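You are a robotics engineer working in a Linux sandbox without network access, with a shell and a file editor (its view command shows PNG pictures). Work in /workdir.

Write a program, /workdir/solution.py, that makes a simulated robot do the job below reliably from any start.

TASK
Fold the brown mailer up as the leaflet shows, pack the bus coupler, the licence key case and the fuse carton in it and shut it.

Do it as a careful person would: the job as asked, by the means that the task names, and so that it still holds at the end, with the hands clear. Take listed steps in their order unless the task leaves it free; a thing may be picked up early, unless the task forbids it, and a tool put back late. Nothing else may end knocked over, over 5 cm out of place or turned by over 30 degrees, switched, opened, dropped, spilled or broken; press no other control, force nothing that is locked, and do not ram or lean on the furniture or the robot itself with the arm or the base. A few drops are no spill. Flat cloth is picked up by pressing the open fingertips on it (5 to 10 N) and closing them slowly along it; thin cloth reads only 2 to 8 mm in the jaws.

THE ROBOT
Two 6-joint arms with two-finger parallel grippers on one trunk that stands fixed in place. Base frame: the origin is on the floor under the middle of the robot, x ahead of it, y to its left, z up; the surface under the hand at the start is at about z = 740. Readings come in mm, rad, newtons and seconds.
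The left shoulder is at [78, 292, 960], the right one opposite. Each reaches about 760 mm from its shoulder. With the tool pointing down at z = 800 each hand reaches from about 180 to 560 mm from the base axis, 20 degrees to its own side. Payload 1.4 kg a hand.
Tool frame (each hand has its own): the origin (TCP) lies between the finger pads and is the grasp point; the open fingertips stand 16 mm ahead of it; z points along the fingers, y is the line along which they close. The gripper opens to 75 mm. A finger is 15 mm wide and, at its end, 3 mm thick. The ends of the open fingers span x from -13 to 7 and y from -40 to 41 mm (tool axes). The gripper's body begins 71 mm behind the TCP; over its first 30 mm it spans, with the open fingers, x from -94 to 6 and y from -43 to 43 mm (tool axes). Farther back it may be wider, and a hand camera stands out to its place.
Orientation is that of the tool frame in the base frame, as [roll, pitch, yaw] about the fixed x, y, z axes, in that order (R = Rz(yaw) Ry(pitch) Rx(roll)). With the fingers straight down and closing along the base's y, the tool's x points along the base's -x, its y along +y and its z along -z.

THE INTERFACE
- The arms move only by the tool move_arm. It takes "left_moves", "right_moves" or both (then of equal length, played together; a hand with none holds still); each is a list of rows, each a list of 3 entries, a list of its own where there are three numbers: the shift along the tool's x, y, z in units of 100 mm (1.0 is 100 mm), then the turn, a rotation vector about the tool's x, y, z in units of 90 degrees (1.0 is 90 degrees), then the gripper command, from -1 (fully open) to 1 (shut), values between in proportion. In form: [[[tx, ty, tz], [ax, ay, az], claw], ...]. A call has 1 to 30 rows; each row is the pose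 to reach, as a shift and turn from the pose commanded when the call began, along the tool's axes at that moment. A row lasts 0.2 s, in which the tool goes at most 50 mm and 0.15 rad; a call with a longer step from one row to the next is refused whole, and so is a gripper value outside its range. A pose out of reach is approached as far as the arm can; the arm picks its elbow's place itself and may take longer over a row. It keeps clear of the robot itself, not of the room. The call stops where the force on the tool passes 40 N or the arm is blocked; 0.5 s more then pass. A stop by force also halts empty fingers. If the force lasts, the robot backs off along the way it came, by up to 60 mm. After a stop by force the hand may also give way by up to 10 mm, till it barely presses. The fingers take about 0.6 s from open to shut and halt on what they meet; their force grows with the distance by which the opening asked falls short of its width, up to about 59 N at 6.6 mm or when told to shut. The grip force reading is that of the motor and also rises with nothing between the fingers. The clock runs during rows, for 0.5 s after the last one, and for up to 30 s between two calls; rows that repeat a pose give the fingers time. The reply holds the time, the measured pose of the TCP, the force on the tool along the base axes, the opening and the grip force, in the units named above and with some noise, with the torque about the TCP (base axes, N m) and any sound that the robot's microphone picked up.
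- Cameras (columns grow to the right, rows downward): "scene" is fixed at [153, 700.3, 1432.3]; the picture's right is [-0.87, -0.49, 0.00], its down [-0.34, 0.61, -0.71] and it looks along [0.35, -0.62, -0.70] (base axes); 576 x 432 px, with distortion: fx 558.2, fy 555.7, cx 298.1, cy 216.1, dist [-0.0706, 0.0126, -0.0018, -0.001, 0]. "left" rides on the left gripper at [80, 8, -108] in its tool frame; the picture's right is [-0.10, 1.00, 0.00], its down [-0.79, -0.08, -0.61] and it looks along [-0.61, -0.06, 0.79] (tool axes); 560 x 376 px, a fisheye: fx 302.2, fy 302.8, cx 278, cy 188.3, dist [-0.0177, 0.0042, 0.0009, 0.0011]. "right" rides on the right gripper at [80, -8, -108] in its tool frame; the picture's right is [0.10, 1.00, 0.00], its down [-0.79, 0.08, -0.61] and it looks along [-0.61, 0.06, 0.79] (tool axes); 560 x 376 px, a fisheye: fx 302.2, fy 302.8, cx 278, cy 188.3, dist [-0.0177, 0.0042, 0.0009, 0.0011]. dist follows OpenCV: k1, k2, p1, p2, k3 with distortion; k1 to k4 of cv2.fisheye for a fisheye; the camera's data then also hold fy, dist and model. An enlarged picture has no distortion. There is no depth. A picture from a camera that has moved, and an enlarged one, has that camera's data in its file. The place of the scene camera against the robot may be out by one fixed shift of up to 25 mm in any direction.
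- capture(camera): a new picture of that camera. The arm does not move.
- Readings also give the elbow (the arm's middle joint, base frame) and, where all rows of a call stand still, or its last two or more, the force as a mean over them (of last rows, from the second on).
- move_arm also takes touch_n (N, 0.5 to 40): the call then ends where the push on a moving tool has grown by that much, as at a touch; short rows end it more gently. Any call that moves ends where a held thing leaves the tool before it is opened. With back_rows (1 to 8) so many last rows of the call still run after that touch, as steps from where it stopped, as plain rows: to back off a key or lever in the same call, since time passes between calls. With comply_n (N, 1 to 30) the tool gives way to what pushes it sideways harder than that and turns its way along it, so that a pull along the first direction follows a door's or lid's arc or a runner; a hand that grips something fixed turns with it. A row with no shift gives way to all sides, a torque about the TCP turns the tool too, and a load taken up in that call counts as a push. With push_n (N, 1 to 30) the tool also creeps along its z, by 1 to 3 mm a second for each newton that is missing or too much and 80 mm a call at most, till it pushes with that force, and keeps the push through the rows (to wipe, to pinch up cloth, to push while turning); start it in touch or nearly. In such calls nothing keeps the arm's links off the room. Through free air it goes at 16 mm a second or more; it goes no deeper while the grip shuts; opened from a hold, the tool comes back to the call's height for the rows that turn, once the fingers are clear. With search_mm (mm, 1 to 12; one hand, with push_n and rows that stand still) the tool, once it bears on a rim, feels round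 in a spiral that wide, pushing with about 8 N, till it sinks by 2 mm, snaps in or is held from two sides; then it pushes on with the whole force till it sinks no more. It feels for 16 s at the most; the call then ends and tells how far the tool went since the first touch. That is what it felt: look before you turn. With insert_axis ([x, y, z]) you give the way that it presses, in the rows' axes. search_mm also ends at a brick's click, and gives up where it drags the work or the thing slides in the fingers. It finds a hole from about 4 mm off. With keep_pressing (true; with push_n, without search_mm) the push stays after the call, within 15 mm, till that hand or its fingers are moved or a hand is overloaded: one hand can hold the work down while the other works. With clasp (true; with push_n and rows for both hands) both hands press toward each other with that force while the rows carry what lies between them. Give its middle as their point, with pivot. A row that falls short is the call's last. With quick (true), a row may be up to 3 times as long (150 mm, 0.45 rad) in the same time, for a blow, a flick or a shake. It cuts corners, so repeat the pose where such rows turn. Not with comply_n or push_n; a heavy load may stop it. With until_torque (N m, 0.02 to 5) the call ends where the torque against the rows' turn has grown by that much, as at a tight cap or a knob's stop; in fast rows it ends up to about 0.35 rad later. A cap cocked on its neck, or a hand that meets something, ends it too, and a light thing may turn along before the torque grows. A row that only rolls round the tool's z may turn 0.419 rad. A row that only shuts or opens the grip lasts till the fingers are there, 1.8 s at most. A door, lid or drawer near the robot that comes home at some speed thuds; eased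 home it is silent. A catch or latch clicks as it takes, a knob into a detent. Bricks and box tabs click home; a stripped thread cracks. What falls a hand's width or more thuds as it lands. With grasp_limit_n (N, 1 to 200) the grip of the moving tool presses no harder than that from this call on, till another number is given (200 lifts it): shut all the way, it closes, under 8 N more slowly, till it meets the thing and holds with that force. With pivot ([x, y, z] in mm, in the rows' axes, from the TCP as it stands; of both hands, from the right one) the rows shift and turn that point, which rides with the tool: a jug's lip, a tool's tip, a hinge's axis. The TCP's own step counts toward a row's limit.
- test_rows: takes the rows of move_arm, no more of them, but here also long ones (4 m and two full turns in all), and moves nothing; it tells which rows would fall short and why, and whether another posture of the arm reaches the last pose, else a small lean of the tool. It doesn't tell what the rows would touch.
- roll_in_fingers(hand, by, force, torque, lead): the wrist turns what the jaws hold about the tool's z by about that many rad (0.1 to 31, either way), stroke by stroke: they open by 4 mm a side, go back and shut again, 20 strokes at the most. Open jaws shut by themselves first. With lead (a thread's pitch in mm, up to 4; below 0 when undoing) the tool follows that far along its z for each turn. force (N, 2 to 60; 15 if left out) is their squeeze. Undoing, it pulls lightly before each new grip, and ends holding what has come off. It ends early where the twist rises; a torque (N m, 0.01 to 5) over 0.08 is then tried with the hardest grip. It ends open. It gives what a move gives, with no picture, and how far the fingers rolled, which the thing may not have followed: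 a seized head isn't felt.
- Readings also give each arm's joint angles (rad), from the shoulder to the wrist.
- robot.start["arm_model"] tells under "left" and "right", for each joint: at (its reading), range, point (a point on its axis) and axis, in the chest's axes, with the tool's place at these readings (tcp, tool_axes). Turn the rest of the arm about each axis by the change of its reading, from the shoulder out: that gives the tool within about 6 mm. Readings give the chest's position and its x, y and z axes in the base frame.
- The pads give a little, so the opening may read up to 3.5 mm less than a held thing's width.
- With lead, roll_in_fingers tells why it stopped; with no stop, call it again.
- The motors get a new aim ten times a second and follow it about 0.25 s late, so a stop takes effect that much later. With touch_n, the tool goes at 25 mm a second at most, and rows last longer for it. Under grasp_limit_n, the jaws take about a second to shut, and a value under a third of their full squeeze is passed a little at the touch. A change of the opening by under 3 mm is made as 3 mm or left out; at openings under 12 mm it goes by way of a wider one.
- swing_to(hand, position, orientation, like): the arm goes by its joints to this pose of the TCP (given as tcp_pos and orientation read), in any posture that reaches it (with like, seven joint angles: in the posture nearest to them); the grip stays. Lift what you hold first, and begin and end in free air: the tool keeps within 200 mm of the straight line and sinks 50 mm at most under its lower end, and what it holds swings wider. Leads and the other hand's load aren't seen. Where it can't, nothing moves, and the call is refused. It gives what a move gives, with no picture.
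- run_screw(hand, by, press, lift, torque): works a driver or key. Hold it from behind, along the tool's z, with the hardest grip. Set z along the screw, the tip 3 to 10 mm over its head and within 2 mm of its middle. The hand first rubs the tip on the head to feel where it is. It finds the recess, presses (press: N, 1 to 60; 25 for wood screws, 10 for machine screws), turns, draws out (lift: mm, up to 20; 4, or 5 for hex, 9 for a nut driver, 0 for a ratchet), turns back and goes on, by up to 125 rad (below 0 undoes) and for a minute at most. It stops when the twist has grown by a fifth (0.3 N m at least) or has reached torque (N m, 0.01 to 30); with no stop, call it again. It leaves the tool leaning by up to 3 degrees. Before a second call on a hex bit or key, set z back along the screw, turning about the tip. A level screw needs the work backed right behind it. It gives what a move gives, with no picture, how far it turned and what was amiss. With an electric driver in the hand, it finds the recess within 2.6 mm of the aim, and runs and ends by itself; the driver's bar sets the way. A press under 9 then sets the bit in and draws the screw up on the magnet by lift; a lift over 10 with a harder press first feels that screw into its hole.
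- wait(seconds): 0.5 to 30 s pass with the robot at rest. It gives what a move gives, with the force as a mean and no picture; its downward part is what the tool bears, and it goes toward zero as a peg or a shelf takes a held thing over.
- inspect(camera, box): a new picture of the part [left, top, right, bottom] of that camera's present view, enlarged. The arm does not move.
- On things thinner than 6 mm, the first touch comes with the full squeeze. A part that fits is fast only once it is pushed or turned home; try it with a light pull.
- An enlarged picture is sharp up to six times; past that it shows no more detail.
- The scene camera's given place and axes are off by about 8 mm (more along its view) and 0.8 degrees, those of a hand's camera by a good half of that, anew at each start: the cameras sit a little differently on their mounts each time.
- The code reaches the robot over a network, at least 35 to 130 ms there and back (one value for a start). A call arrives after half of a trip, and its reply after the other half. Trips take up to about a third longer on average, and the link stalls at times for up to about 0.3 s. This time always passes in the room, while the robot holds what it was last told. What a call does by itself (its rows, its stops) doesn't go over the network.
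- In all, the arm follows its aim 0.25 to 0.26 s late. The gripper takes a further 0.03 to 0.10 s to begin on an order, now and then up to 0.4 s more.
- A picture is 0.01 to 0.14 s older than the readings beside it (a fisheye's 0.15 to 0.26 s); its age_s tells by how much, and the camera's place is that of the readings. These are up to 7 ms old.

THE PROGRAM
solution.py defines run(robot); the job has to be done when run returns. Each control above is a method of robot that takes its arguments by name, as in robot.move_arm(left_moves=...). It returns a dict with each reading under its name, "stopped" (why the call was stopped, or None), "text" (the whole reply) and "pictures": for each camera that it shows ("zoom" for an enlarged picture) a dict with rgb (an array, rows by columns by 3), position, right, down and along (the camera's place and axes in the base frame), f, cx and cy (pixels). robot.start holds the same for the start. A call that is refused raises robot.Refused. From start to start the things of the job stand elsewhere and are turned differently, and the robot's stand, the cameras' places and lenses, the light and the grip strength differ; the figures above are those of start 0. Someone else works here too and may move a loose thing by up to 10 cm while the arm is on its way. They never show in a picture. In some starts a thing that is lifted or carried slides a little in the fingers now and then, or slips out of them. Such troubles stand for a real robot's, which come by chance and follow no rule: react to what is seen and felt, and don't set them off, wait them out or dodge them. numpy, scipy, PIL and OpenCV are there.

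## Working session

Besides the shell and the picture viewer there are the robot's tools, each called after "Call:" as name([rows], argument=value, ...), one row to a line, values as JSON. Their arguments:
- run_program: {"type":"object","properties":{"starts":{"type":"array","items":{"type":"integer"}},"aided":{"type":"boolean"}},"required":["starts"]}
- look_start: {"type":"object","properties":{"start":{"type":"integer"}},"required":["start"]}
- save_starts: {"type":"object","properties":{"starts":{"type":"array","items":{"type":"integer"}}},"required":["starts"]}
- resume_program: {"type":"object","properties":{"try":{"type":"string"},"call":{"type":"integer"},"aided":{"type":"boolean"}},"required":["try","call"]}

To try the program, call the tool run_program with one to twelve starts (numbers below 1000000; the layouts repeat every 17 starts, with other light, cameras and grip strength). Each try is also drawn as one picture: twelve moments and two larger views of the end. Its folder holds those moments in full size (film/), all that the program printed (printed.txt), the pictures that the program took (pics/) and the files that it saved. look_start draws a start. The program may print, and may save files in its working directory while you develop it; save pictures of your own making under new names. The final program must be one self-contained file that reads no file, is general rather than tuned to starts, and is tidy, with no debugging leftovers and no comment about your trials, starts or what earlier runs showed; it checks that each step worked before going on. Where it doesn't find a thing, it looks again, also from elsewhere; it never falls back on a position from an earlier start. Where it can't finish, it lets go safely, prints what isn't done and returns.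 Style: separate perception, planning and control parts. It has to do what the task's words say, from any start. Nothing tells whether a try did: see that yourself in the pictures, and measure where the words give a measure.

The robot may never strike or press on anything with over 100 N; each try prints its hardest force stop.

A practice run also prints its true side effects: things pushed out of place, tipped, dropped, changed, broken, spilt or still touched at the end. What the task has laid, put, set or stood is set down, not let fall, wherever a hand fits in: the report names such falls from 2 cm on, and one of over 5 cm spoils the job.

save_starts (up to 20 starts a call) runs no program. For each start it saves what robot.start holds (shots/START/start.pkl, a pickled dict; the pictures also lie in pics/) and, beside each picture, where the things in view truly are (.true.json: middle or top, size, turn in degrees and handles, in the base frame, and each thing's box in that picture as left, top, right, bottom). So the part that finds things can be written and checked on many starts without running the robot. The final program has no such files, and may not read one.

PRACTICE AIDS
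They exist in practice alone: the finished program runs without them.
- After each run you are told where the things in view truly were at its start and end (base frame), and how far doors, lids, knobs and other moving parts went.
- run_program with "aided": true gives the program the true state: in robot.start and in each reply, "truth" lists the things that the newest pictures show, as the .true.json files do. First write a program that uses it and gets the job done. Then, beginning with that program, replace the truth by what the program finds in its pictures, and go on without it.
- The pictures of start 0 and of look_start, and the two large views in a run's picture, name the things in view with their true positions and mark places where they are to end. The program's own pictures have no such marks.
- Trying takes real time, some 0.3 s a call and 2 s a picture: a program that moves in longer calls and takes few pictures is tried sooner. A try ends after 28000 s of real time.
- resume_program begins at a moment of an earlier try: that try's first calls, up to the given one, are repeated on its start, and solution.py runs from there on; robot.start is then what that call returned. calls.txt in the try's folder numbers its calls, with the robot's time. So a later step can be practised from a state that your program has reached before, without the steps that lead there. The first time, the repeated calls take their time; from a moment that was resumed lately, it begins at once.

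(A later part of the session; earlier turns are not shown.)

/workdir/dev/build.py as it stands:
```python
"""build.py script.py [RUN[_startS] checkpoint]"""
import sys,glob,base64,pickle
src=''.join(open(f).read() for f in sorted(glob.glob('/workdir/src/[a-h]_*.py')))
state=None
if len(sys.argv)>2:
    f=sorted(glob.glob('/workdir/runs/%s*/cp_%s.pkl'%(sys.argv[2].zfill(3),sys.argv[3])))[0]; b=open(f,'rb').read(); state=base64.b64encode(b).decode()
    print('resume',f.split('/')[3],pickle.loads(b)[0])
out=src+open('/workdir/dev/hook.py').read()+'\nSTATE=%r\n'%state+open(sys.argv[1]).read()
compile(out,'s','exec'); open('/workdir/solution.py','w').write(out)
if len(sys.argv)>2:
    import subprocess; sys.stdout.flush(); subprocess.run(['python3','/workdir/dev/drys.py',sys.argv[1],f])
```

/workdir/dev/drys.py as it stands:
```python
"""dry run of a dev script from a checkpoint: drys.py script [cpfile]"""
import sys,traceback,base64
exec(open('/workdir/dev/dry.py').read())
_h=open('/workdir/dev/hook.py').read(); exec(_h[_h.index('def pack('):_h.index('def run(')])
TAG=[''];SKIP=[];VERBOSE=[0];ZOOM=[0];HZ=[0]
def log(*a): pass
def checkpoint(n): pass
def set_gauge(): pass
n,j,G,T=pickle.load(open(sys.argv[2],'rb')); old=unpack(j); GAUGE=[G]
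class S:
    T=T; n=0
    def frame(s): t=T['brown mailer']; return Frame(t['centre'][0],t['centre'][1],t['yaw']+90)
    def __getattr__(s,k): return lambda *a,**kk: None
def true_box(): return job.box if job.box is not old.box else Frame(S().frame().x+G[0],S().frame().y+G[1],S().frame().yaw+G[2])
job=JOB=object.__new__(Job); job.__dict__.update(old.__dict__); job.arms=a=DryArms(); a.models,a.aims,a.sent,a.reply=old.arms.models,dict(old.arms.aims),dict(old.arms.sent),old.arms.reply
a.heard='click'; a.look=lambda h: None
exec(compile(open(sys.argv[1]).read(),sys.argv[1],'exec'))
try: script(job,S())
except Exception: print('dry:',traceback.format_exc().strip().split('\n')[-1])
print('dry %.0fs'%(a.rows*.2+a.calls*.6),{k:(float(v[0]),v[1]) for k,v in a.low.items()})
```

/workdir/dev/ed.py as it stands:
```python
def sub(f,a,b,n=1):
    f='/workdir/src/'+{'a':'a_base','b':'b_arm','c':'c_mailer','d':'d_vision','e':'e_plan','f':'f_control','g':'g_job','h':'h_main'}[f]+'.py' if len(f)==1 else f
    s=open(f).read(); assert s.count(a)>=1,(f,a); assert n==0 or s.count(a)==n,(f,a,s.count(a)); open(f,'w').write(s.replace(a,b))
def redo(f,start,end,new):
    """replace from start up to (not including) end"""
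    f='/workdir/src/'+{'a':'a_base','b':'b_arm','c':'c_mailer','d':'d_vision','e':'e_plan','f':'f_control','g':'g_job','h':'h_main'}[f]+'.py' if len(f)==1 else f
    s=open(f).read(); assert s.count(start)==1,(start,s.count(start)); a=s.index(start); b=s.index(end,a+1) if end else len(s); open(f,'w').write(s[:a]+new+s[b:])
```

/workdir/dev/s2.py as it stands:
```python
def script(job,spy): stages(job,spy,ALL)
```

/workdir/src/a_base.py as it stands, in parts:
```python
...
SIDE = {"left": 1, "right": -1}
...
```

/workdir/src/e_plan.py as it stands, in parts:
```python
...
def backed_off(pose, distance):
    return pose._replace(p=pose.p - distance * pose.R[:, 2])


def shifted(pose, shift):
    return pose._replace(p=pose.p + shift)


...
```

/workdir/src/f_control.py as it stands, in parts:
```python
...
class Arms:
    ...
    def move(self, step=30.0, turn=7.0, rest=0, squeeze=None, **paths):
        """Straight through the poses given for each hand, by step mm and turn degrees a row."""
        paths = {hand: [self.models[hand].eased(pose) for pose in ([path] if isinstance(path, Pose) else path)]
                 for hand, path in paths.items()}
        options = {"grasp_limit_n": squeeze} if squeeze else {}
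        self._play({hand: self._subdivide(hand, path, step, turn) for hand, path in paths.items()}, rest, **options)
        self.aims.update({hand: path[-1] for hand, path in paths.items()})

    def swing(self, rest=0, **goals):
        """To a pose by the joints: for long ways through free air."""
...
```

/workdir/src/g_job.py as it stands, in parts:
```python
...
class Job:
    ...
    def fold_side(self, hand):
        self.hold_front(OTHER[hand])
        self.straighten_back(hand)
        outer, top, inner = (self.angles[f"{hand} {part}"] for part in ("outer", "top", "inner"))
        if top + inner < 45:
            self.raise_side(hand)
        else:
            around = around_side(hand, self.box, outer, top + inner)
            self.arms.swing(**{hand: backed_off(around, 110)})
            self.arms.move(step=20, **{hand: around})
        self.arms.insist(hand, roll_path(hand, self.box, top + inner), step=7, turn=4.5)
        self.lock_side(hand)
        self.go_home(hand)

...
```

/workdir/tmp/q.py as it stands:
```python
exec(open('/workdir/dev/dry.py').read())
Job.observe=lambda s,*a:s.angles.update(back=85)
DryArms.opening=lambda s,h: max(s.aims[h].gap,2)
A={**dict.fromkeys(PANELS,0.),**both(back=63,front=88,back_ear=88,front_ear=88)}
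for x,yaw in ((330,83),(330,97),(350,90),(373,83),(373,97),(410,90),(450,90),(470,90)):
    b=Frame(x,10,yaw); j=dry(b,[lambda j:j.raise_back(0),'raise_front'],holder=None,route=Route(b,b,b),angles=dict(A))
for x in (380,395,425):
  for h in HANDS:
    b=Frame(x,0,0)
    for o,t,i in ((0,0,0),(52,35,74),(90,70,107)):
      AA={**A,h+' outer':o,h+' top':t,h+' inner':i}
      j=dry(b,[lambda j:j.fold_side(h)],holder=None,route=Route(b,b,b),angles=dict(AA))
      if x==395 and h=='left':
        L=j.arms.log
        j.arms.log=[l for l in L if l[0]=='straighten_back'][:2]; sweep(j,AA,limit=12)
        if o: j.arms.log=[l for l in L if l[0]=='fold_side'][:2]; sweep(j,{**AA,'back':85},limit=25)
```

```bash
cd /workdir/dev; cat > /tmp/e.py <<'E'
exec(open('/workdir/dev/ed.py').read())
sub('g','''            self.arms.swing(**{hand: backed_off(around, 110)})
            self.arms.move(step=20, **{hand: around})
''','''            self.arms.swing(**{hand: shifted(backed_off(around, 100), 120 * SIDE[hand] * self.box.R[:, 1])})
            self.arms.move(step=20, **{hand: [backed_off(around, 100), around]})
''')
E
python3 /tmp/e.py; python3 - <<'E'
import re
s=open('/workdir/tmp/q.py').read()
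s=s.replace("for x,yaw in ((330,83),(330,97),(350,90),(373,83),(373,97),(410,90),(450,90),(470,90)):","for x,yaw in ():")
open('/workdir/tmp/q.py','w').write(s)
E
python3 ../tmp/q.py; cat hook.py; cat t12.py
```

```text
(380.0, 0.0, 0.0 deg) 103s {('lock_side', 1662, 'left'): (np.float64(0.73), 187)}
(380.0, 0.0, 0.0 deg) 92s {('lock_side', 1662, 'left'): (np.float64(0.73), 187)}
(380.0, 0.0, 0.0 deg) 87s {('lock_side', 1662, 'left'): (np.float64(0.73), 187)}
(380.0, 0.0, 0.0 deg) 103s {('lock_side', 1662, 'right'): (np.float64(0.73), 187)}
(380.0, 0.0, 0.0 deg) 92s {('lock_side', 1662, 'right'): (np.float64(0.73), 187)}
(380.0, 0.0, 0.0 deg) 87s {('lock_side', 1662, 'right'): (np.float64(0.73), 187)}
(395.0, 0.0, 0.0 deg) 104s {}
(395.0, 0.0, 0.0 deg) 92s {}
  fold_side 1613 l    8 tip-left outer table 32  |  hands 111 tip-finger66
(395.0, 0.0, 0.0 deg) 88s {}
  fold_side 1612 l    7 tip-left wing table 124  |  hands 115 finger66-finger72
  fold_side 1613 l   10 finger36-left top table 42  |  hands 14 finger78-finger72
(395.0, 0.0, 0.0 deg) 104s {}
(395.0, 0.0, 0.0 deg) 92s {}
(395.0, 0.0, 0.0 deg) 88s {}
(425.0, 0.0, 0.0 deg) 106s {}
(425.0, 0.0, 0.0 deg) 94s {}
(425.0, 0.0, 0.0 deg) 90s {}
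(425.0, 0.0, 0.0 deg) 106s {('straighten_back', 1628, 'right'): (np.float64(0.04), 472), ('straighten_back', 1629, 'right'): (np.float64(0.04), 472), ('straighten_back', 1630, 'right'): (np.float64(0.09), 476)}
(425.0, 0.0, 0.0 deg) 94s {('straighten_back', 1628, 'right'): (np.float64(0.04), 472), ('straighten_back', 1629, 'right'): (np.float64(0.04), 472), ('straighten_back', 1630, 'right'): (np.float64(0.09), 476)}
(425.0, 0.0, 0.0 deg) 90s {('straighten_back', 1628, 'right'): (np.float64(0.04), 472), ('straighten_back', 1629, 'right'): (np.float64(0.04), 472), ('straighten_back', 1630, 'right'): (np.float64(0.09), 476)}

# ---------------- dev harness
import pickle,base64,builtins,traceback
np.set_printoptions(suppress=True,precision=1,linewidth=220)
_out=open('out.txt','w')
def log(*a): builtins.print(*a,file=_out,flush=True)
SHORT={'front wall':'F','back wall':'B','lid':'L','tuck flap':'T'}
SKIP=[]
class Spy:
    def __init__(s,robot,n=0): s.r=robot; s.n=n; s.start=robot.start; s.T={}; s.scene=None; s.take(robot.start); s.L=[]
    def take(s,r):
        for t in r.get('truth',[]): s.T[t['name']]=t
        s.fresh={t['name'] for t in r.get('truth',[])}
    def __getattr__(s,k):
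        f=getattr(s.r,k)
        if not callable(f) or k=='Refused': return f
        def g(**a):
            r=f(**a); s.n+=1; s.take(r); s.reply=r
            if k=='move_arm': s.L.append((s.n,{k:v for k,v in r.items() if k!='pictures'}))
            return r
        return g
    def angles(s,skip=SKIP):
        return ' '.join('%s=%.0f'%(SHORT.get(n[13:],''.join(w[0] for w in n.split()[2:])),t['now']) for n,t in sorted(s.T.items()) if 'now' in t and abs(t['now'])>1.5 and n in s.fresh and not any(k in n for k in skip))
    def frame(s):
        t=s.T['brown mailer']; return Frame(t['centre'][0],t['centre'][1],t['yaw']+90)
    def zoom(s,p,half):
        if s.scene is None: s.scene=s.capture(camera='scene')['pictures']['scene']
        c=s.scene; d=np.asarray(p)-c['position']; z=d@c['along']; x,y=d@c['right']/z,d@c['down']/z
        k=1+c['dist'][0]*(x*x+y*y); u,v=c['cx']+c['f']*x*k,c['cy']+c['fy']*y*k; w=half*c['f']/z
        H,W=c['rgb'].shape[:2]; u=np.clip(u,w,W-w); v=np.clip(v,w*.75,H-w*.75)
        s.inspect(camera='scene',box=[int(u-w),int(v-w*.75),int(u+w),int(v+w*.75)])
VERBOSE=[False]; ZOOM=[None]; GAUGE=[None]; HZ=[None]
_play=Arms._play
WANT={}
def AIM(self,h,rows): return WANT[h].p
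_move,_swing=Arms.move,Arms.swing
def spy_move(self,*a,**k):
    WANT.update({h:(k[h] if isinstance(k[h],Pose) else k[h][-1]) for h in HANDS if h in k}); return _move(self,*a,**k)
def spy_swing(self,*a,**k):
    WANT.update({h:k[h] for h in HANDS if h in k}); return _swing(self,*a,**k)
Arms.move,Arms.swing=spy_move,spy_swing
def spy_play(self,rows,rest,**o):
    try: _play(self,rows,rest,**o)
    finally:
        r=self.robot
        if r.L: r.L[-1][1]['cmd']={h:inverse(h,*self.sent[h])[0] for h in HANDS}
        if VERBOSE[0] and JOB.box:
            f=JOB.box; m=r.T.get('brown mailer')
            s=' '.join('%s %s d%s F%s'%(h[0],np.round(f.to_local(self.tip(h).p)).astype(int),np.round(f.R.T@(self.tip(h).p-AIM(self,h,rows))).astype(int),np.round(f.R.T@self.push(h),1))+(' g%.0f/%.0f'%(rows[h][-1].gap,self.opening(h)) if self.opening(h)>1 else '') for h in rows)
            snd=[l for l in self.reply['text'].split('\n') if any(w in l for w in ('sound','click','hear','thud','stopped','short'))]
            log(r.n,s,'|',r.angles(),'|',m and '%s %.0f'%(np.round(f.to_local(m['centre'])).astype(int),wrap(m['yaw']+90-f.yaw))+(' tilt %s'%m['tilt'] if m['tilt'] else ''),*snd)
        if ZOOM[0] and JOB.box and min(self.tip(h).p[2] for h in rows)<TABLE_Z+ZOOM[0][2]: r.zoom(JOB.box.to_world(ZOOM[0][0]),ZOOM[0][1])
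        if HZ[0]:
            h,w=HZ[0]; r.inspect(camera=h,box=[max(0,278-w),max(0,164-int(w*.75)),min(560,278+w),min(376,164+int(w*.75))]) if w else r.capture(camera=h)
Arms._play=spy_play
_look=Arms.look
LOOKS=[]; TAG=['']
def spy_look(self,hand):
    r=self.robot; v=_look(self,hand)
    LOOKS.append(dict(tag=TAG[0],n=r.n,hand=hand,pic={**r.reply['pictures'][hand],'rgb':cv2.imencode('.png',r.reply['pictures'][hand]['rgb'])[1]},tip=self.read_tip(hand),errors=self.models[hand].errors,gap=self.opening(hand),
        other=tuple(self.tip(OTHER[hand])),T={k:dict(t) for k,t in r.T.items()},fresh=set(r.fresh),gauge=GAUGE[0],box=JOB.box and (JOB.box.x,JOB.box.y,JOB.box.yaw)))
    return v
Arms.look=spy_look
def true_box():
    """truth in the calibrated gauge"""
    t=JOB.arms.robot.frame(); g=GAUGE[0]
    return Frame(t.x+g[0],t.y+g[1],t.yaw+g[2])
def set_gauge():
    t=JOB.arms.robot.frame(); b=JOB.box; GAUGE[0]=(b.x-t.x,b.y-t.y,wrap(b.yaw-t.yaw)); log('gauge',np.array(GAUGE[0]))
def checkpoint(name):
    a=JOB.arms; r=a.robot; a.robot=None; rep=a.reply; a.reply={k:v for k,v in rep.items() if k not in('pictures','truth')}; a.heard=''
    pickle.dump((r.n,pack(JOB),GAUGE[0],r.T),open('cp_%s.pkl'%name,'wb')); a.robot=r; a.reply=rep
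    log('==',name,r.n,'t=%.0f'%rep['time'])
def pack(o):
    if isinstance(o,tuple) and hasattr(o,'_fields'): return ('@t',type(o).__name__,[pack(v) for v in o])
    if isinstance(o,(list,tuple)): return ('@l',isinstance(o,list),[pack(v) for v in o])
    if isinstance(o,dict): return {k:pack(v) for k,v in o.items()}
    if hasattr(o,'__dict__') and type(o).__name__ in globals(): return None if type(o).__name__=='View' else ('@o',type(o).__name__,pack(o.__dict__))
    return o
def unpack(o):
    if isinstance(o,dict): return {k:unpack(v) for k,v in o.items()}
    if isinstance(o,tuple):
        if o[0]=='@t': return globals()[o[1]](*map(unpack,o[2]))
        if o[0]=='@l': return (list if o[1] else tuple)(map(unpack,o[2]))
        x=object.__new__(globals()[o[1]]); x.__dict__=unpack(o[2]); return x
    return o
def run(robot):
    global JOB
    spy=Spy(robot); JOB=Job(spy)
    if STATE:
        n,j,GAUGE[0],T=pickle.loads(base64.b64decode(STATE)); old=unpack(j); JOB.arms.__dict__.update({k:v for k,v in old.arms.__dict__.items() if k!='robot'})
        JOB.__dict__.update({k:v for k,v in old.__dict__.items() if k!='arms'}); spy.n=n; spy.T={**T,**spy.T}
    try: script(JOB,spy)
    except Exception: log('FAIL',spy.n,traceback.format_exc().strip().split('\n')[-1],[(f.name,f.lineno) for f in traceback.extract_tb(__import__('sys').exc_info()[2])][-5:])
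    pickle.dump(spy.L,open('log.pkl','wb')); pickle.dump(LOOKS,open('looks.pkl','wb'))
def short(n): return {'front':'F','back':'B','lid':'L','tuck':'T'}.get(n,''.join(w[0] for w in n.split()))
def true_angles(spy): return {n[13:].replace('wall top','top').replace('lid wing','wing').replace(' wall','').replace(' flap',''):t['now'] for n,t in spy.T.items() if 'now' in t}
_observe=Job.observe
def spy_observe(self,hand,creases=()):
    r=self.arms.robot; TAG[0]='obs'; v=_observe(self,hand,creases); TAG[0]=''; b=self.box; A=true_angles(r)
    t=true_box() if GAUGE[0] and r.T else b
    log('obs',r.n,hand[0],'%.0f,%.0f,%.0f'%(b.x,b.y,b.yaw),'e%.0f,%.0f,%.0f'%(b.x-t.x,b.y-t.y,wrap(b.yaw-t.yaw)),' '.join('%s%.0f/%.0f'%(short(c),self.angles[c],A.get(c,-99)) for c in dict.fromkeys(['back','front','lid',*creases])))
    return v
Job.observe=spy_observe
def print(*a): log('>>',JOB.arms.robot.n,*a)
_letgo=Job.let_go
def spy_letgo(self):
    import sys; log('let_go',self.arms.robot.n,str(sys.exc_info()[1])[:90]); _letgo(self)
Job.let_go=spy_letgo
def stages(job,spy,names):
    for n in names:
        getattr(job,n)()
        if n=='make_room':
            job.slide_blank(job.route.sideways); set_gauge(); log([len(g) for g in job.groups],job.route,job.things)
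        if n=='pack_things': log(*[job.box.to_local(spy.T[k]['centre']) for k in THINGS if k in spy.T])
        checkpoint(n)
ALL='make_room raise_ends turn_in_ears roll_sides pack_things fold_flaps shut'.split()
"""lock sequences"""
exec(open('/workdir/dev/t9.py').read())
for d in [d for r in sys.argv[1].split(',') for d in sorted(glob.glob('/workdir/runs/%s*'%r))]:
    cps=glob.glob(d+'/cp_*.pkl')
    if cps: n,j,G,T=pickle.load(open(cps[0],'rb'))
    else:
        import re,base64; n,j,G,T=pickle.loads(base64.b64decode(re.search(r"STATE='([^']*)'",open(d+'/solution.py').read()).group(1)))
    M=unpack(j).arms.models; out={h:'' for h in HANDS}; f=None
    for n,r in pickle.load(open(d+'/log.pkl','rb')):
        T={t['name']:t for t in r.get('truth',[])}
        if 'brown mailer' in T: t=T['brown mailer']; f=Frame(t['centre'][0]+G[0],t['centre'][1]+G[1],t['yaw']+90+G[2])
        if f is None or 'cmd' not in r: continue
        for h in HANDS:
            R=Rotation.from_euler('xyz',r[h+'_orientation']).as_matrix(); p=vec(*r[h+'_tcp_pos'])+16*R[:,2]; tip,Rt=M[h].true_tip(p,R); tip=f.to_local(tip)
            q=inverse(h,p,R)[0]; F=np.linalg.lstsq(give(h,q),r['cmd'][h]-q,rcond=None)[0]
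            if Rt[0,2]>0.55 and tip[2]<34 and 70<abs(tip[1])<100 and 0<tip[0]<40:
                A=[T[k]['now'] for k in ('brown mailer %s wall top'%h,'brown mailer %s inner wall'%h) if k in T]
                if F[2]<-9 or 'click' in r['text'] or r['stopped'] and 'force' in r['stopped']:
                    out[h]+=' [x%.0f y%.0f z%.0f F%.0f,%.0f g%.0f r%.0f%s%s%s]'%(tip[0],abs(tip[1]),tip[2],F[0],-F[2],r[h+'_gripper_width'],np.linalg.norm(r[h+'_force']),' %s'%np.round(A) if A else '',' CLICK'*('click' in r['text']),' STOP'*bool(r['stopped']))
    for h in HANDS:
        if out[h]: print(d.split('/')[3][1:].replace('_start','/'),h[0],out[h][:330])
```

```bash
cd /workdir/dev; python3 build.py s2.py; cp -r ../src ../bak/src_081
```

```text
(no output)
```

Call:
run_program(starts=[17,26,27,31,21,32,33,18,20,19,22,23], aided=true)

```text
start 17: the program ran to its end; ended at 1049 s after 465 calls; force stops 0; side effects: none; picture: runs/081_start17/film.png
truly, at the start (base frame, mm): brown mailer middle [322.0, 86.0, 741.0], turned -57.0 degrees; bus coupler middle [506.0, -125.0, 748.0], turned 82.0 degrees; brown mailer inside top [325.0, 88.0, 743.0], turned -57.0 degrees; licence key case middle [243.0, -199.0, 748.0], turned 92.0 degrees; fuse carton middle [509.0, 365.0, 748.0], turned 171.0 degrees; brown mailer right front ear middle [308.0, -51.0, 741.0], turned to -0.0 degrees (shut 90.0, open 0.0); brown mailer right wall top middle [410.0, -51.0, 741.0], turned to -0.0 degrees (shut 90.0, open 0.0); brown mailer right outer wall middle [389.0, -18.0, 741.0], turned to -0.0 degrees (shut 90.0, open 0.0); brown mailer right inner wall middle [430.0, -83.0, 741.0], turned to -0.0 degrees (shut 90.0, open 0.0); brown mailer left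 outer wall middle [255.0, 191.0, 741.0], turned to -0.0 degrees (shut 90.0, open 0.0); brown mailer left wall top middle [234.0, 223.0, 741.0], turned to -0.0 degrees (shut 90.0, open 0.0); brown mailer left back ear middle [336.0, 223.0, 741.0], turned to 0.0 degrees (shut 90.0, open 0.0); brown mailer front wall middle [249.0, 40.0, 741.0], turned to 0.0 degrees (shut 90.0, open 0.0); brown mailer left inner wall middle [214.0, 255.0, 741.0], turned to -0.0 degrees (shut 90.0, open 0.0); brown mailer left front ear middle [192.0, 131.0, 741.0], turned to -0.0 degrees (shut 90.0, open 0.0); brown mailer back wall middle [395.0, 133.0, 741.0], turned to -0.0 degrees (shut 90.0, open 0.0)
truly, at the end (base frame, mm): brown mailer middle [397.0, 5.0, 741.0], turned -85.0 degrees; bus coupler middle [397.0, -2.0, 751.0], turned 97.0 degrees; brown mailer inside top [401.0, 5.0, 743.0], turned -85.0 degrees; licence key case middle [396.0, -2.0, 767.0], turned 100.0 degrees; fuse carton middle [393.0, 4.0, 783.0], turned 99.0 degrees; folded blue t-shirt middle [394.0, -408.0, 771.0], turned -89.0 degrees; earplugs middle [202.0, -460.0, 762.0], turned -90.0 degrees; folded blue t-shirt middle [398.0, -405.0, 750.0], turned -92.0 degrees; brown mailer left wall top middle [390.0, 90.0, 813.0], turned to 88.7 degrees (shut 90.0, open 0.0); brown mailer right wall top middle [404.0, -80.0, 813.0], turned to 89.8 degrees (shut 90.0, open 0.0); brown mailer left outer wall middle [389.0, 93.0, 777.0], turned to 89.6 degrees (shut 90.0, open 0.0); brown mailer left lid wing middle [392.0, 82.0, 784.0], turned to 89.2 degrees (shut 90.0, open 0.0); brown mailer left inner wall middle [390.0, 86.0, 778.0], turned to 90.7 degrees (shut 90.0, open 0.0); brown mailer right outer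 wall middle [405.0, -83.0, 777.0], turned to 89.6 degrees (shut 90.0, open 0.0); brown mailer right inner wall middle [404.0, -76.0, 778.0], turned to 89.6 degrees (shut 90.0, open 0.0); brown mailer right lid wing middle [406.0, -72.0, 784.0], turned to 89.2 degrees (shut 90.0, open 0.0)
truly, parts that move: brown mailer right front ear turns from 90 (shut) to 0 (open) degrees: -0 at the start, -12.9 to 150.4 on the way, 89.5 at the end; brown mailer right wall top turns from 90 (shut) to 0 (open) degrees: -0 at the start, -0 to 93.3 on the way, 89.8 at the end; brown mailer right outer wall turns from 90 (shut) to 0 (open) degrees: -0 at the start, -0 to 90.3 on the way, 89.6 at the end; brown mailer right inner wall turns from 90 (shut) to 0 (open) degrees: -0 at the start, -0 to 111.3 on the way, 89.6 at the end; brown mailer left outer wall turns from 90 (shut) to 0 (open) degrees: -0 at the start, -0 to 90.3 on the way, 89.6 at the end; brown mailer left wall top turns from 90 (shut) to 0 (open) degrees: -0 at the start, -0 to 92.2 on the way, 88.7 at the end; brown mailer left back ear turns from 90 (shut) to 0 (open) degrees: 0 at the start, -24.8 to 152.5 on the way, 89.5 at the end; brown mailer front wall turns from 90 (shut) to 0 (open) degrees: 0 at the start, 0 to 141.3 on the way, 89.3 at the end

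start 26: the program ran to its end; ended at 969 s after 451 calls; force stops 0; side effects: none; picture: runs/081_start26/film.png
truly, at the start (base frame, mm): brown mailer middle [403.0, 153.0, 741.0], turned -62.0 degrees; bus coupler middle [359.0, -181.0, 748.0], turned -37.0 degrees; brown mailer inside top [407.0, 155.0, 743.0], turned -62.0 degrees; licence key case middle [547.0, -155.0, 748.0], turned -163.0 degrees; fuse carton middle [697.0, 395.0, 748.0], turned 154.0 degrees; brown mailer right front ear middle [379.0, 18.0, 741.0], turned to -0.0 degrees (shut 90.0, open 0.0); brown mailer front wall middle [327.0, 112.0, 741.0], turned to 0.0 degrees (shut 90.0, open 0.0); brown mailer left outer wall middle [345.0, 262.0, 741.0], turned to -0.0 degrees (shut 90.0, open 0.0); brown mailer left front ear middle [277.0, 208.0, 741.0], turned to -0.0 degrees (shut 90.0, open 0.0); brown mailer left wall top middle [326.0, 297.0, 741.0], turned to -0.0 degrees (shut 90.0, open 0.0); brown mailer left inner wall middle [309.0, 330.0, 741.0], turned to -0.0 degrees (shut 90.0, open 0.0); brown mailer right outer wall middle [462.0, 44.0, 741.0], turned to -0.0 degrees (shut 90.0, open 0.0); brown mailer right wall top middle [480.0, 9.0, 741.0], turned to -0.0 degrees (shut 90.0, open 0.0); brown mailer left back ear middle [428.0, 288.0, 741.0], turned to 0.0 degrees (shut 90.0, open 0.0); brown mailer right inner wall middle [498.0, -24.0, 741.0], turned to -0.0 degrees (shut 90.0, open 0.0); brown mailer back wall middle [480.0, 194.0, 741.0], turned to -0.0 degrees (shut 90.0, open 0.0)
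truly, at the end (base frame, mm): brown mailer middle [407.0, 2.0, 741.0], turned -87.0 degrees; bus coupler middle [403.0, -3.0, 751.0], turned 95.0 degrees; licence key case middle [400.0, -12.0, 767.0], turned -88.0 degrees; fuse carton middle [396.0, 20.0, 783.0], turned 94.0 degrees; earplugs middle [302.0, -460.0, 762.0], turned -90.0 degrees; folded blue t-shirt middle [496.0, -412.0, 771.0], turned -89.0 degrees; brown mailer left wall top middle [403.0, 87.0, 812.0], turned to 90.8 degrees (shut 90.0, open 0.0); brown mailer right wall top middle [411.0, -83.0, 813.0], turned to 89.5 degrees (shut 90.0, open 0.0); folded blue t-shirt middle [498.0, -408.0, 750.0], turned -91.0 degrees; brown mailer left outer wall middle [402.0, 90.0, 777.0], turned to 89.6 degrees (shut 90.0, open 0.0); brown mailer left lid wing middle [405.0, 79.0, 784.0], turned to 89.2 degrees (shut 90.0, open 0.0); brown mailer left inner wall middle [403.0, 83.0, 778.0], turned to 88.7 degrees (shut 90.0, open 0.0); brown mailer right outer wall middle [411.0, -86.0, 777.0], turned to 89.6 degrees (shut 90.0, open 0.0); brown mailer right inner wall middle [411.0, -79.0, 778.0], turned to 90.0 degrees (shut 90.0, open 0.0); brown mailer right lid wing middle [413.0, -75.0, 784.0], turned to 89.2 degrees (shut 90.0, open 0.0); brown mailer lid middle [407.0, 2.0, 810.0], turned to 91.6 degrees (shut 90.0, open 0.0)
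truly, parts that move: brown mailer right front ear turns from 90 (shut) to 0 (open) degrees: -0 at the start, -9.6 to 153.2 on the way, 89.5 at the end; brown mailer front wall turns from 90 (shut) to 0 (open) degrees: 0 at the start, -0.1 to 139.8 on the way, 89.3 at the end; brown mailer left outer wall turns from 90 (shut) to 0 (open) degrees: -0 at the start, -0 to 90.3 on the way, 89.6 at the end; brown mailer left front ear turns from 90 (shut) to 0 (open) degrees: -0 at the start, -9.6 to 157.3 on the way, 89.5 at the end; brown mailer left wall top turns from 90 (shut) to 0 (open) degrees: -0 at the start, -0 to 93.5 on the way, 90.8 at the end; brown mailer left inner wall turns from 90 (shut) to 0 (open) degrees: -0 at the start, -0 to 110.8 on the way, 88.7 at the end; brown mailer right outer wall turns from 90 (shut) to 0 (open) degrees: -0 at the start, -0 to 90.3 on the way, 89.6 at the end; brown mailer right wall top turns from 90 (shut) to 0 (open) degrees: -0 at the start, -0 to 94.2 on the way, 89.5 at the end

start 27: the program ran to its end; ended at 988 s after 463 calls; force stops 0; side effects: none; picture: runs/081_start27/film.png
truly, at the start (base frame, mm): brown mailer middle [407.0, 117.0, 741.0], turned -96.0 degrees; bus coupler middle [555.0, -187.0, 748.0], turned 165.0 degrees; brown mailer inside top [411.0, 117.0, 743.0], turned -96.0 degrees; licence key case middle [351.0, -192.0, 748.0], turned -108.0 degrees; fuse carton middle [566.0, 302.0, 748.0], turned -129.0 degrees; earplugs middle [302.0, -460.0, 762.0], turned -90.0 degrees; folded blue t-shirt middle [496.0, -412.0, 771.0], turned -89.0 degrees; folded blue t-shirt middle [498.0, -408.0, 750.0], turned -91.0 degrees; brown mailer front wall middle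 [321.0, 126.0, 741.0], turned to 0.0 degrees (shut 90.0, open 0.0); brown mailer left front ear middle [333.0, 233.0, 741.0], turned to -0.0 degrees (shut 90.0, open 0.0); brown mailer left outer wall middle [419.0, 241.0, 741.0], turned to -0.0 degrees (shut 90.0, open 0.0); brown mailer right front ear middle [312.0, 18.0, 741.0], turned to -0.0 degrees (shut 90.0, open 0.0); brown mailer left wall top middle [423.0, 279.0, 741.0], turned to -0.0 degrees (shut 90.0, open 0.0); brown mailer left inner wall middle [427.0, 317.0, 741.0], turned to -0.0 degrees (shut 90.0, open 0.0); brown mailer right outer wall middle [395.0, -6.0, 741.0], turned to -0.0 degrees (shut 90.0, open 0.0); brown mailer back wall middle [494.0, 109.0, 741.0], turned to -0.0 degrees (shut 90.0, open 0.0)
truly, at the end (base frame, mm): brown mailer middle [400.0, -1.0, 741.0], turned -88.0 degrees; licence key case middle [394.0, -7.0, 767.0], turned -88.0 degrees; fuse carton middle [393.0, 3.0, 783.0], turned 93.0 degrees; earplugs middle [302.0, -460.0, 762.0], turned -90.0 degrees; folded blue t-shirt middle [496.0, -412.0, 771.0], turned -89.0 degrees; brown mailer left wall top middle [396.0, 84.0, 813.0], turned to 90.2 degrees (shut 90.0, open 0.0); brown mailer right wall top middle [403.0, -86.0, 813.0], turned to 88.4 degrees (shut 90.0, open 0.0); folded blue t-shirt middle [498.0, -408.0, 750.0], turned -91.0 degrees; brown mailer left outer wall middle [396.0, 88.0, 777.0], turned to 89.6 degrees (shut 90.0, open 0.0); brown mailer right outer wall middle [403.0, -89.0, 777.0], turned to 89.6 degrees (shut 90.0, open 0.0); brown mailer left lid wing middle [399.0, 77.0, 784.0], turned to 89.2 degrees (shut 90.0, open 0.0); brown mailer left inner wall middle [396.0, 81.0, 778.0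], turned to 89.3 degrees (shut 90.0, open 0.0); brown mailer right inner wall middle [403.0, -82.0, 778.0], turned to 91.0 degrees (shut 90.0, open 0.0); brown mailer right lid wing middle [405.0, -78.0, 784.0], turned to 89.2 degrees (shut 90.0, open 0.0); brown mailer lid middle [400.0, -1.0, 810.0], turned to 91.6 degrees (shut 90.0, open 0.0); brown mailer front wall middle [348.0, -3.0, 777.0], turned to 89.3 degrees (shut 90.0, open 0.0)
truly, parts that move: brown mailer front wall turns from 90 (shut) to 0 (open) degrees: 0 at the start, 0 to 140 on the way, 89.3 at the end; brown mailer left front ear turns from 90 (shut) to 0 (open) degrees: -0 at the start, -10.1 to 151.6 on the way, 89.5 at the end; brown mailer left outer wall turns from 90 (shut) to 0 (open) degrees: -0 at the start, -0 to 90.3 on the way, 89.6 at the end; brown mailer right front ear turns from 90 (shut) to 0 (open) degrees: -0 at the start, -10.1 to 149.9 on the way, 89.5 at the end; brown mailer left wall top turns from 90 (shut) to 0 (open) degrees: -0 at the start, -0 to 94.7 on the way, 90.2 at the end; brown mailer left inner wall turns from 90 (shut) to 0 (open) degrees: -0 at the start, -0 to 111.2 on the way, 89.3 at the end; brown mailer right outer wall turns from 90 (shut) to 0 (open) degrees: -0 at the start, -0 to 90.2 on the way, 89.6 at the end; brown mailer back wall turns from 90 (shut) to 0 (open) degrees: -0 at the start, -0 to 145.6 on the way, 91.1 at the end

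start 31: the program ran to its end; ended at 1217 s after 554 calls; force stops 0; side effects: none; picture: runs/081_start31/film.png
truly, at the start (base frame, mm): brown mailer middle [437.0, -77.0, 741.0], turned -55.0 degrees; bus coupler middle [336.0, -365.0, 748.0], turned 114.0 degrees; brown mailer inside top [440.0, -74.0, 743.0], turned -55.0 degrees; licence key case middle [458.0, -339.0, 748.0], turned -165.0 degrees; fuse carton middle [471.0, 195.0, 748.0], turned -151.0 degrees; brown mailer left inner wall middle [321.0, 87.0, 741.0], turned to -0.0 degrees (shut 90.0, open 0.0); brown mailer left wall top middle [343.0, 56.0, 741.0], turned to -0.0 degrees (shut 90.0, open 0.0); brown mailer left front ear middle [305.0, -38.0, 741.0], turned to -0.0 degrees (shut 90.0, open 0.0); brown mailer left outer wall middle [366.0, 25.0, 741.0], turned to -0.0 degrees (shut 90.0, open 0.0); brown mailer right front ear middle [429.0, -214.0, 741.0], turned to -0.0 degrees (shut 90.0, open 0.0); brown mailer front wall middle [366.0, -127.0, 741.0], turned to 0.0 degrees (shut 90.0, open 0.0); brown mailer left back ear middle [445.0, 61.0, 741.0], turned to 0.0 degrees (shut 90.0, open 0.0); brown mailer right outer wall middle [508.0, -178.0, 741.0], turned to -0.0 degrees (shut 90.0, open 0.0); brown mailer back wall middle [508.0, -27.0, 741.0], turned to -0.0 degrees (shut 90.0, open 0.0); brown mailer right wall top middle [531.0, -210.0, 741.0], turned to -0.0 degrees (shut 90.0, open 0.0); brown mailer left lid wing middle [518.0, 106.0, 741.0], turned to 0.0 degrees (shut 90.0, open 0.0)
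truly, at the end (base frame, mm): brown mailer middle [408.0, -23.0, 741.0], turned -96.0 degrees; bus coupler middle [420.0, -24.0, 751.0], turned -93.0 degrees; brown mailer inside top [412.0, -24.0, 743.0], turned -96.0 degrees; licence key case middle [407.0, -20.0, 767.0], turned -93.0 degrees; fuse carton middle [406.0, -11.0, 783.0], turned 85.0 degrees; brown mailer right lid wing middle [408.0, -102.0, 849.0], turned to 87.6 degrees (shut 90.0, open 0.0); brown mailer right wall top middle [398.0, -108.0, 813.0], turned to 90.3 degrees (shut 90.0, open 0.0); brown mailer right front ear middle [370.0, -105.0, 776.0], turned to 89.5 degrees (shut 90.0, open 0.0); brown mailer right outer wall middle [398.0, -111.0, 777.0], turned to 89.6 degrees (shut 90.0, open 0.0); brown mailer right inner wall middle [399.0, -104.0, 778.0], turned to 89.1 degrees (shut 90.0, open 0.0); brown mailer left lid wing middle [426.0, 55.0, 849.0], turned to 84.2 degrees (shut 90.0, open 0.0); brown mailer tuck flap middle [392.0, -22.0, 901.0], turned to 78.4 degrees (shut 90.0, open 0.0); brown mailer left wall top middle [417.0, 61.0, 812.0], turned to 91.8 degrees (shut 90.0, open 0.0); earplugs middle [302.0, -610.0, 762.0], turned -90.0 degrees; brown mailer left outer wall middle [418.0, 65.0, 777.0], turned to 89.6 degrees (shut 90.0, open 0.0); brown mailer left inner wall middle [417.0, 57.0, 778.0], turned to 87.6 degrees (shut 90.0, open 0.0)
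truly, parts that move: brown mailer left inner wall turns from 90 (shut) to 0 (open) degrees: -0 at the start, -0 to 111.2 on the way, 87.6 at the end; brown mailer left wall top turns from 90 (shut) to 0 (open) degrees: -0 at the start, -0 to 92.2 on the way, 91.8 at the end; brown mailer left front ear turns from 90 (shut) to 0 (open) degrees: -0 at the start, -9.7 to 149 on the way, 89.5 at the end; brown mailer left outer wall turns from 90 (shut) to 0 (open) degrees: -0 at the start, -0 to 90.3 on the way, 89.6 at the end; brown mailer right front ear turns from 90 (shut) to 0 (open) degrees: -0 at the start, -9.7 to 150.9 on the way, 89.5 at the end; brown mailer front wall turns from 90 (shut) to 0 (open) degrees: 0 at the start, 0 to 139.8 on the way, 89.4 at the end; brown mailer left back ear turns from 90 (shut) to 0 (open) degrees: 0 at the start, -24.9 to 145.9 on the way, 89.5 at the end; brown mailer right outer wall turns from 90 (shut) to 0 (open) degrees: -0 at the start, -0 to 90.3 on the way, 89.6 at the end

start 21: the program ran to its end; ended at 1059 s after 477 calls; force stops 0; side effects: none; picture: runs/081_start21/film.png
truly, at the start (base frame, mm): brown mailer middle [416.0, 20.0, 741.0], turned -101.0 degrees; bus coupler middle [386.0, -275.0, 748.0], turned 7.0 degrees; brown mailer inside top [420.0, 19.0, 743.0], turned -101.0 degrees; licence key case middle [608.0, -228.0, 748.0], turned -155.0 degrees; fuse carton middle [596.0, 397.0, 748.0], turned 22.0 degrees; brown mailer left front ear middle [353.0, 142.0, 741.0], turned to -0.0 degrees (shut 90.0, open 0.0); brown mailer front wall middle [331.0, 36.0, 741.0], turned to 0.0 degrees (shut 90.0, open 0.0); brown mailer left outer wall middle [440.0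, 141.0, 741.0], turned to -0.0 degrees (shut 90.0, open 0.0); brown mailer left wall top middle [447.0, 179.0, 741.0], turned to -0.0 degrees (shut 90.0, open 0.0); brown mailer right front ear middle [311.0, -70.0, 741.0], turned to -0.0 degrees (shut 90.0, open 0.0); brown mailer left inner wall middle [454.0, 217.0, 741.0], turned to -0.0 degrees (shut 90.0, open 0.0); earplugs middle [352.0, -510.0, 762.0], turned -90.0 degrees; brown mailer left back ear middle [521.0, 109.0, 741.0], turned to 0.0 degrees (shut 90.0, open 0.0); brown mailer back wall middle [502.0, 3.0, 741.0], turned to -0.0 degrees (shut 90.0, open 0.0); brown mailer right outer wall middle [392.0, -102.0, 741.0], turned to -0.0 degrees (shut 90.0, open 0.0); brown mailer right wall top middle [385.0, -140.0, 741.0], turned to -0.0 degrees (shut 90.0, open 0.0)
truly, at the end (base frame, mm): brown mailer middle [401.0, 2.0, 741.0], turned -88.0 degrees; bus coupler middle [397.0, -3.0, 751.0], turned 97.0 degrees; licence key case middle [396.0, -7.0, 767.0], turned -86.0 degrees; fuse carton middle [395.0, 8.0, 783.0], turned -86.0 degrees; earplugs middle [352.0, -510.0, 762.0], turned -90.0 degrees; brown mailer left wall top middle [399.0, 87.0, 813.0], turned to 89.2 degrees (shut 90.0, open 0.0); brown mailer right wall top middle [404.0, -83.0, 813.0], turned to 90.0 degrees (shut 90.0, open 0.0); brown mailer left outer wall middle [399.0, 91.0, 777.0], turned to 89.6 degrees (shut 90.0, open 0.0); brown mailer right outer wall middle [404.0, -86.0, 777.0], turned to 89.6 degrees (shut 90.0, open 0.0); brown mailer left inner wall middle [399.0, 84.0, 778.0], turned to 90.2 degrees (shut 90.0, open 0.0); brown mailer left lid wing middle [401.0, 80.0, 784.0], turned to 89.2 degrees (shut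 90.0, open 0.0); brown mailer right inner wall middle [404.0, -79.0, 778.0], turned to 89.4 degrees (shut 90.0, open 0.0); brown mailer right lid wing middle [406.0, -75.0, 784.0], turned to 89.2 degrees (shut 90.0, open 0.0); folded blue t-shirt middle [545.0, -462.0, 771.0], turned -89.0 degrees; folded blue t-shirt middle [548.0, -458.0, 750.0], turned -91.0 degrees; brown mailer lid middle [402.0, 2.0, 810.0], turned to 91.6 degrees (shut 90.0, open 0.0)
truly, parts that move: brown mailer left front ear turns from 90 (shut) to 0 (open) degrees: -0 at the start, -12.4 to 151.9 on the way, 89.5 at the end; brown mailer front wall turns from 90 (shut) to 0 (open) degrees: 0 at the start, 0 to 141.1 on the way, 89.3 at the end; brown mailer left outer wall turns from 90 (shut) to 0 (open) degrees: -0 at the start, -0.1 to 90.3 on the way, 89.6 at the end; brown mailer left wall top turns from 90 (shut) to 0 (open) degrees: -0 at the start, -0 to 91.5 on the way, 89.2 at the end; brown mailer right front ear turns from 90 (shut) to 0 (open) degrees: -0 at the start, -12.4 to 152.1 on the way, 89.5 at the end; brown mailer left inner wall turns from 90 (shut) to 0 (open) degrees: -0 at the start, -0.1 to 111.7 on the way, 90.2 at the end; brown mailer left back ear turns from 90 (shut) to 0 (open) degrees: 0 at the start, -23.9 to 150.5 on the way, 89.5 at the end; brown mailer back wall turns from 90 (shut) to 0 (open) degrees: -0 at the start, -0 to 145.3 on the way, 91.1 at the end

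start 32: the program ran to its end; ended at 1014 s after 473 calls; force stops 0; side effects: none; picture: runs/081_start32/film.png
truly, at the start (base frame, mm): brown mailer middle [450.0, -11.0, 741.0], turned -78.0 degrees; bus coupler middle [613.0, -157.0, 748.0], turned 20.0 degrees; brown mailer inside top [454.0, -10.0, 743.0], turned -78.0 degrees; licence key case middle [655.0, -274.0, 748.0], turned -55.0 degrees; fuse carton middle [491.0, 379.0, 748.0], turned 33.0 degrees; brown mailer left front ear middle [344.0, 76.0, 741.0], turned to -0.0 degrees (shut 90.0, open 0.0); earplugs middle [402.0, -510.0, 762.0], turned -90.0 degrees; brown mailer front wall middle [366.0, -29.0, 741.0], turned to 0.0 degrees (shut 90.0, open 0.0); brown mailer left outer wall middle [424.0, 111.0, 741.0], turned to -0.0 degrees (shut 90.0, open 0.0); brown mailer left wall top middle [416.0, 148.0, 741.0], turned to -0.0 degrees (shut 90.0, open 0.0); brown mailer left inner wall middle [408.0, 186.0, 741.0], turned to -0.0 degrees (shut 90.0, open 0.0); brown mailer right front ear middle [390.0, -134.0, 741.0], turned to -0.0 degrees (shut 90.0, open 0.0); brown mailer left back ear middle [511.0, 113.0, 741.0], turned to 0.0 degrees (shut 90.0, open 0.0); brown mailer back wall middle [536.0, 8.0, 741.0], turned to -0.0 degrees (shut 90.0, open 0.0); brown mailer right outer wall middle [477.0, -132.0, 741.0], turned to -0.0 degrees (shut 90.0, open 0.0); folded blue t-shirt middle [595.0, -462.0, 771.0], turned -89.0 degrees
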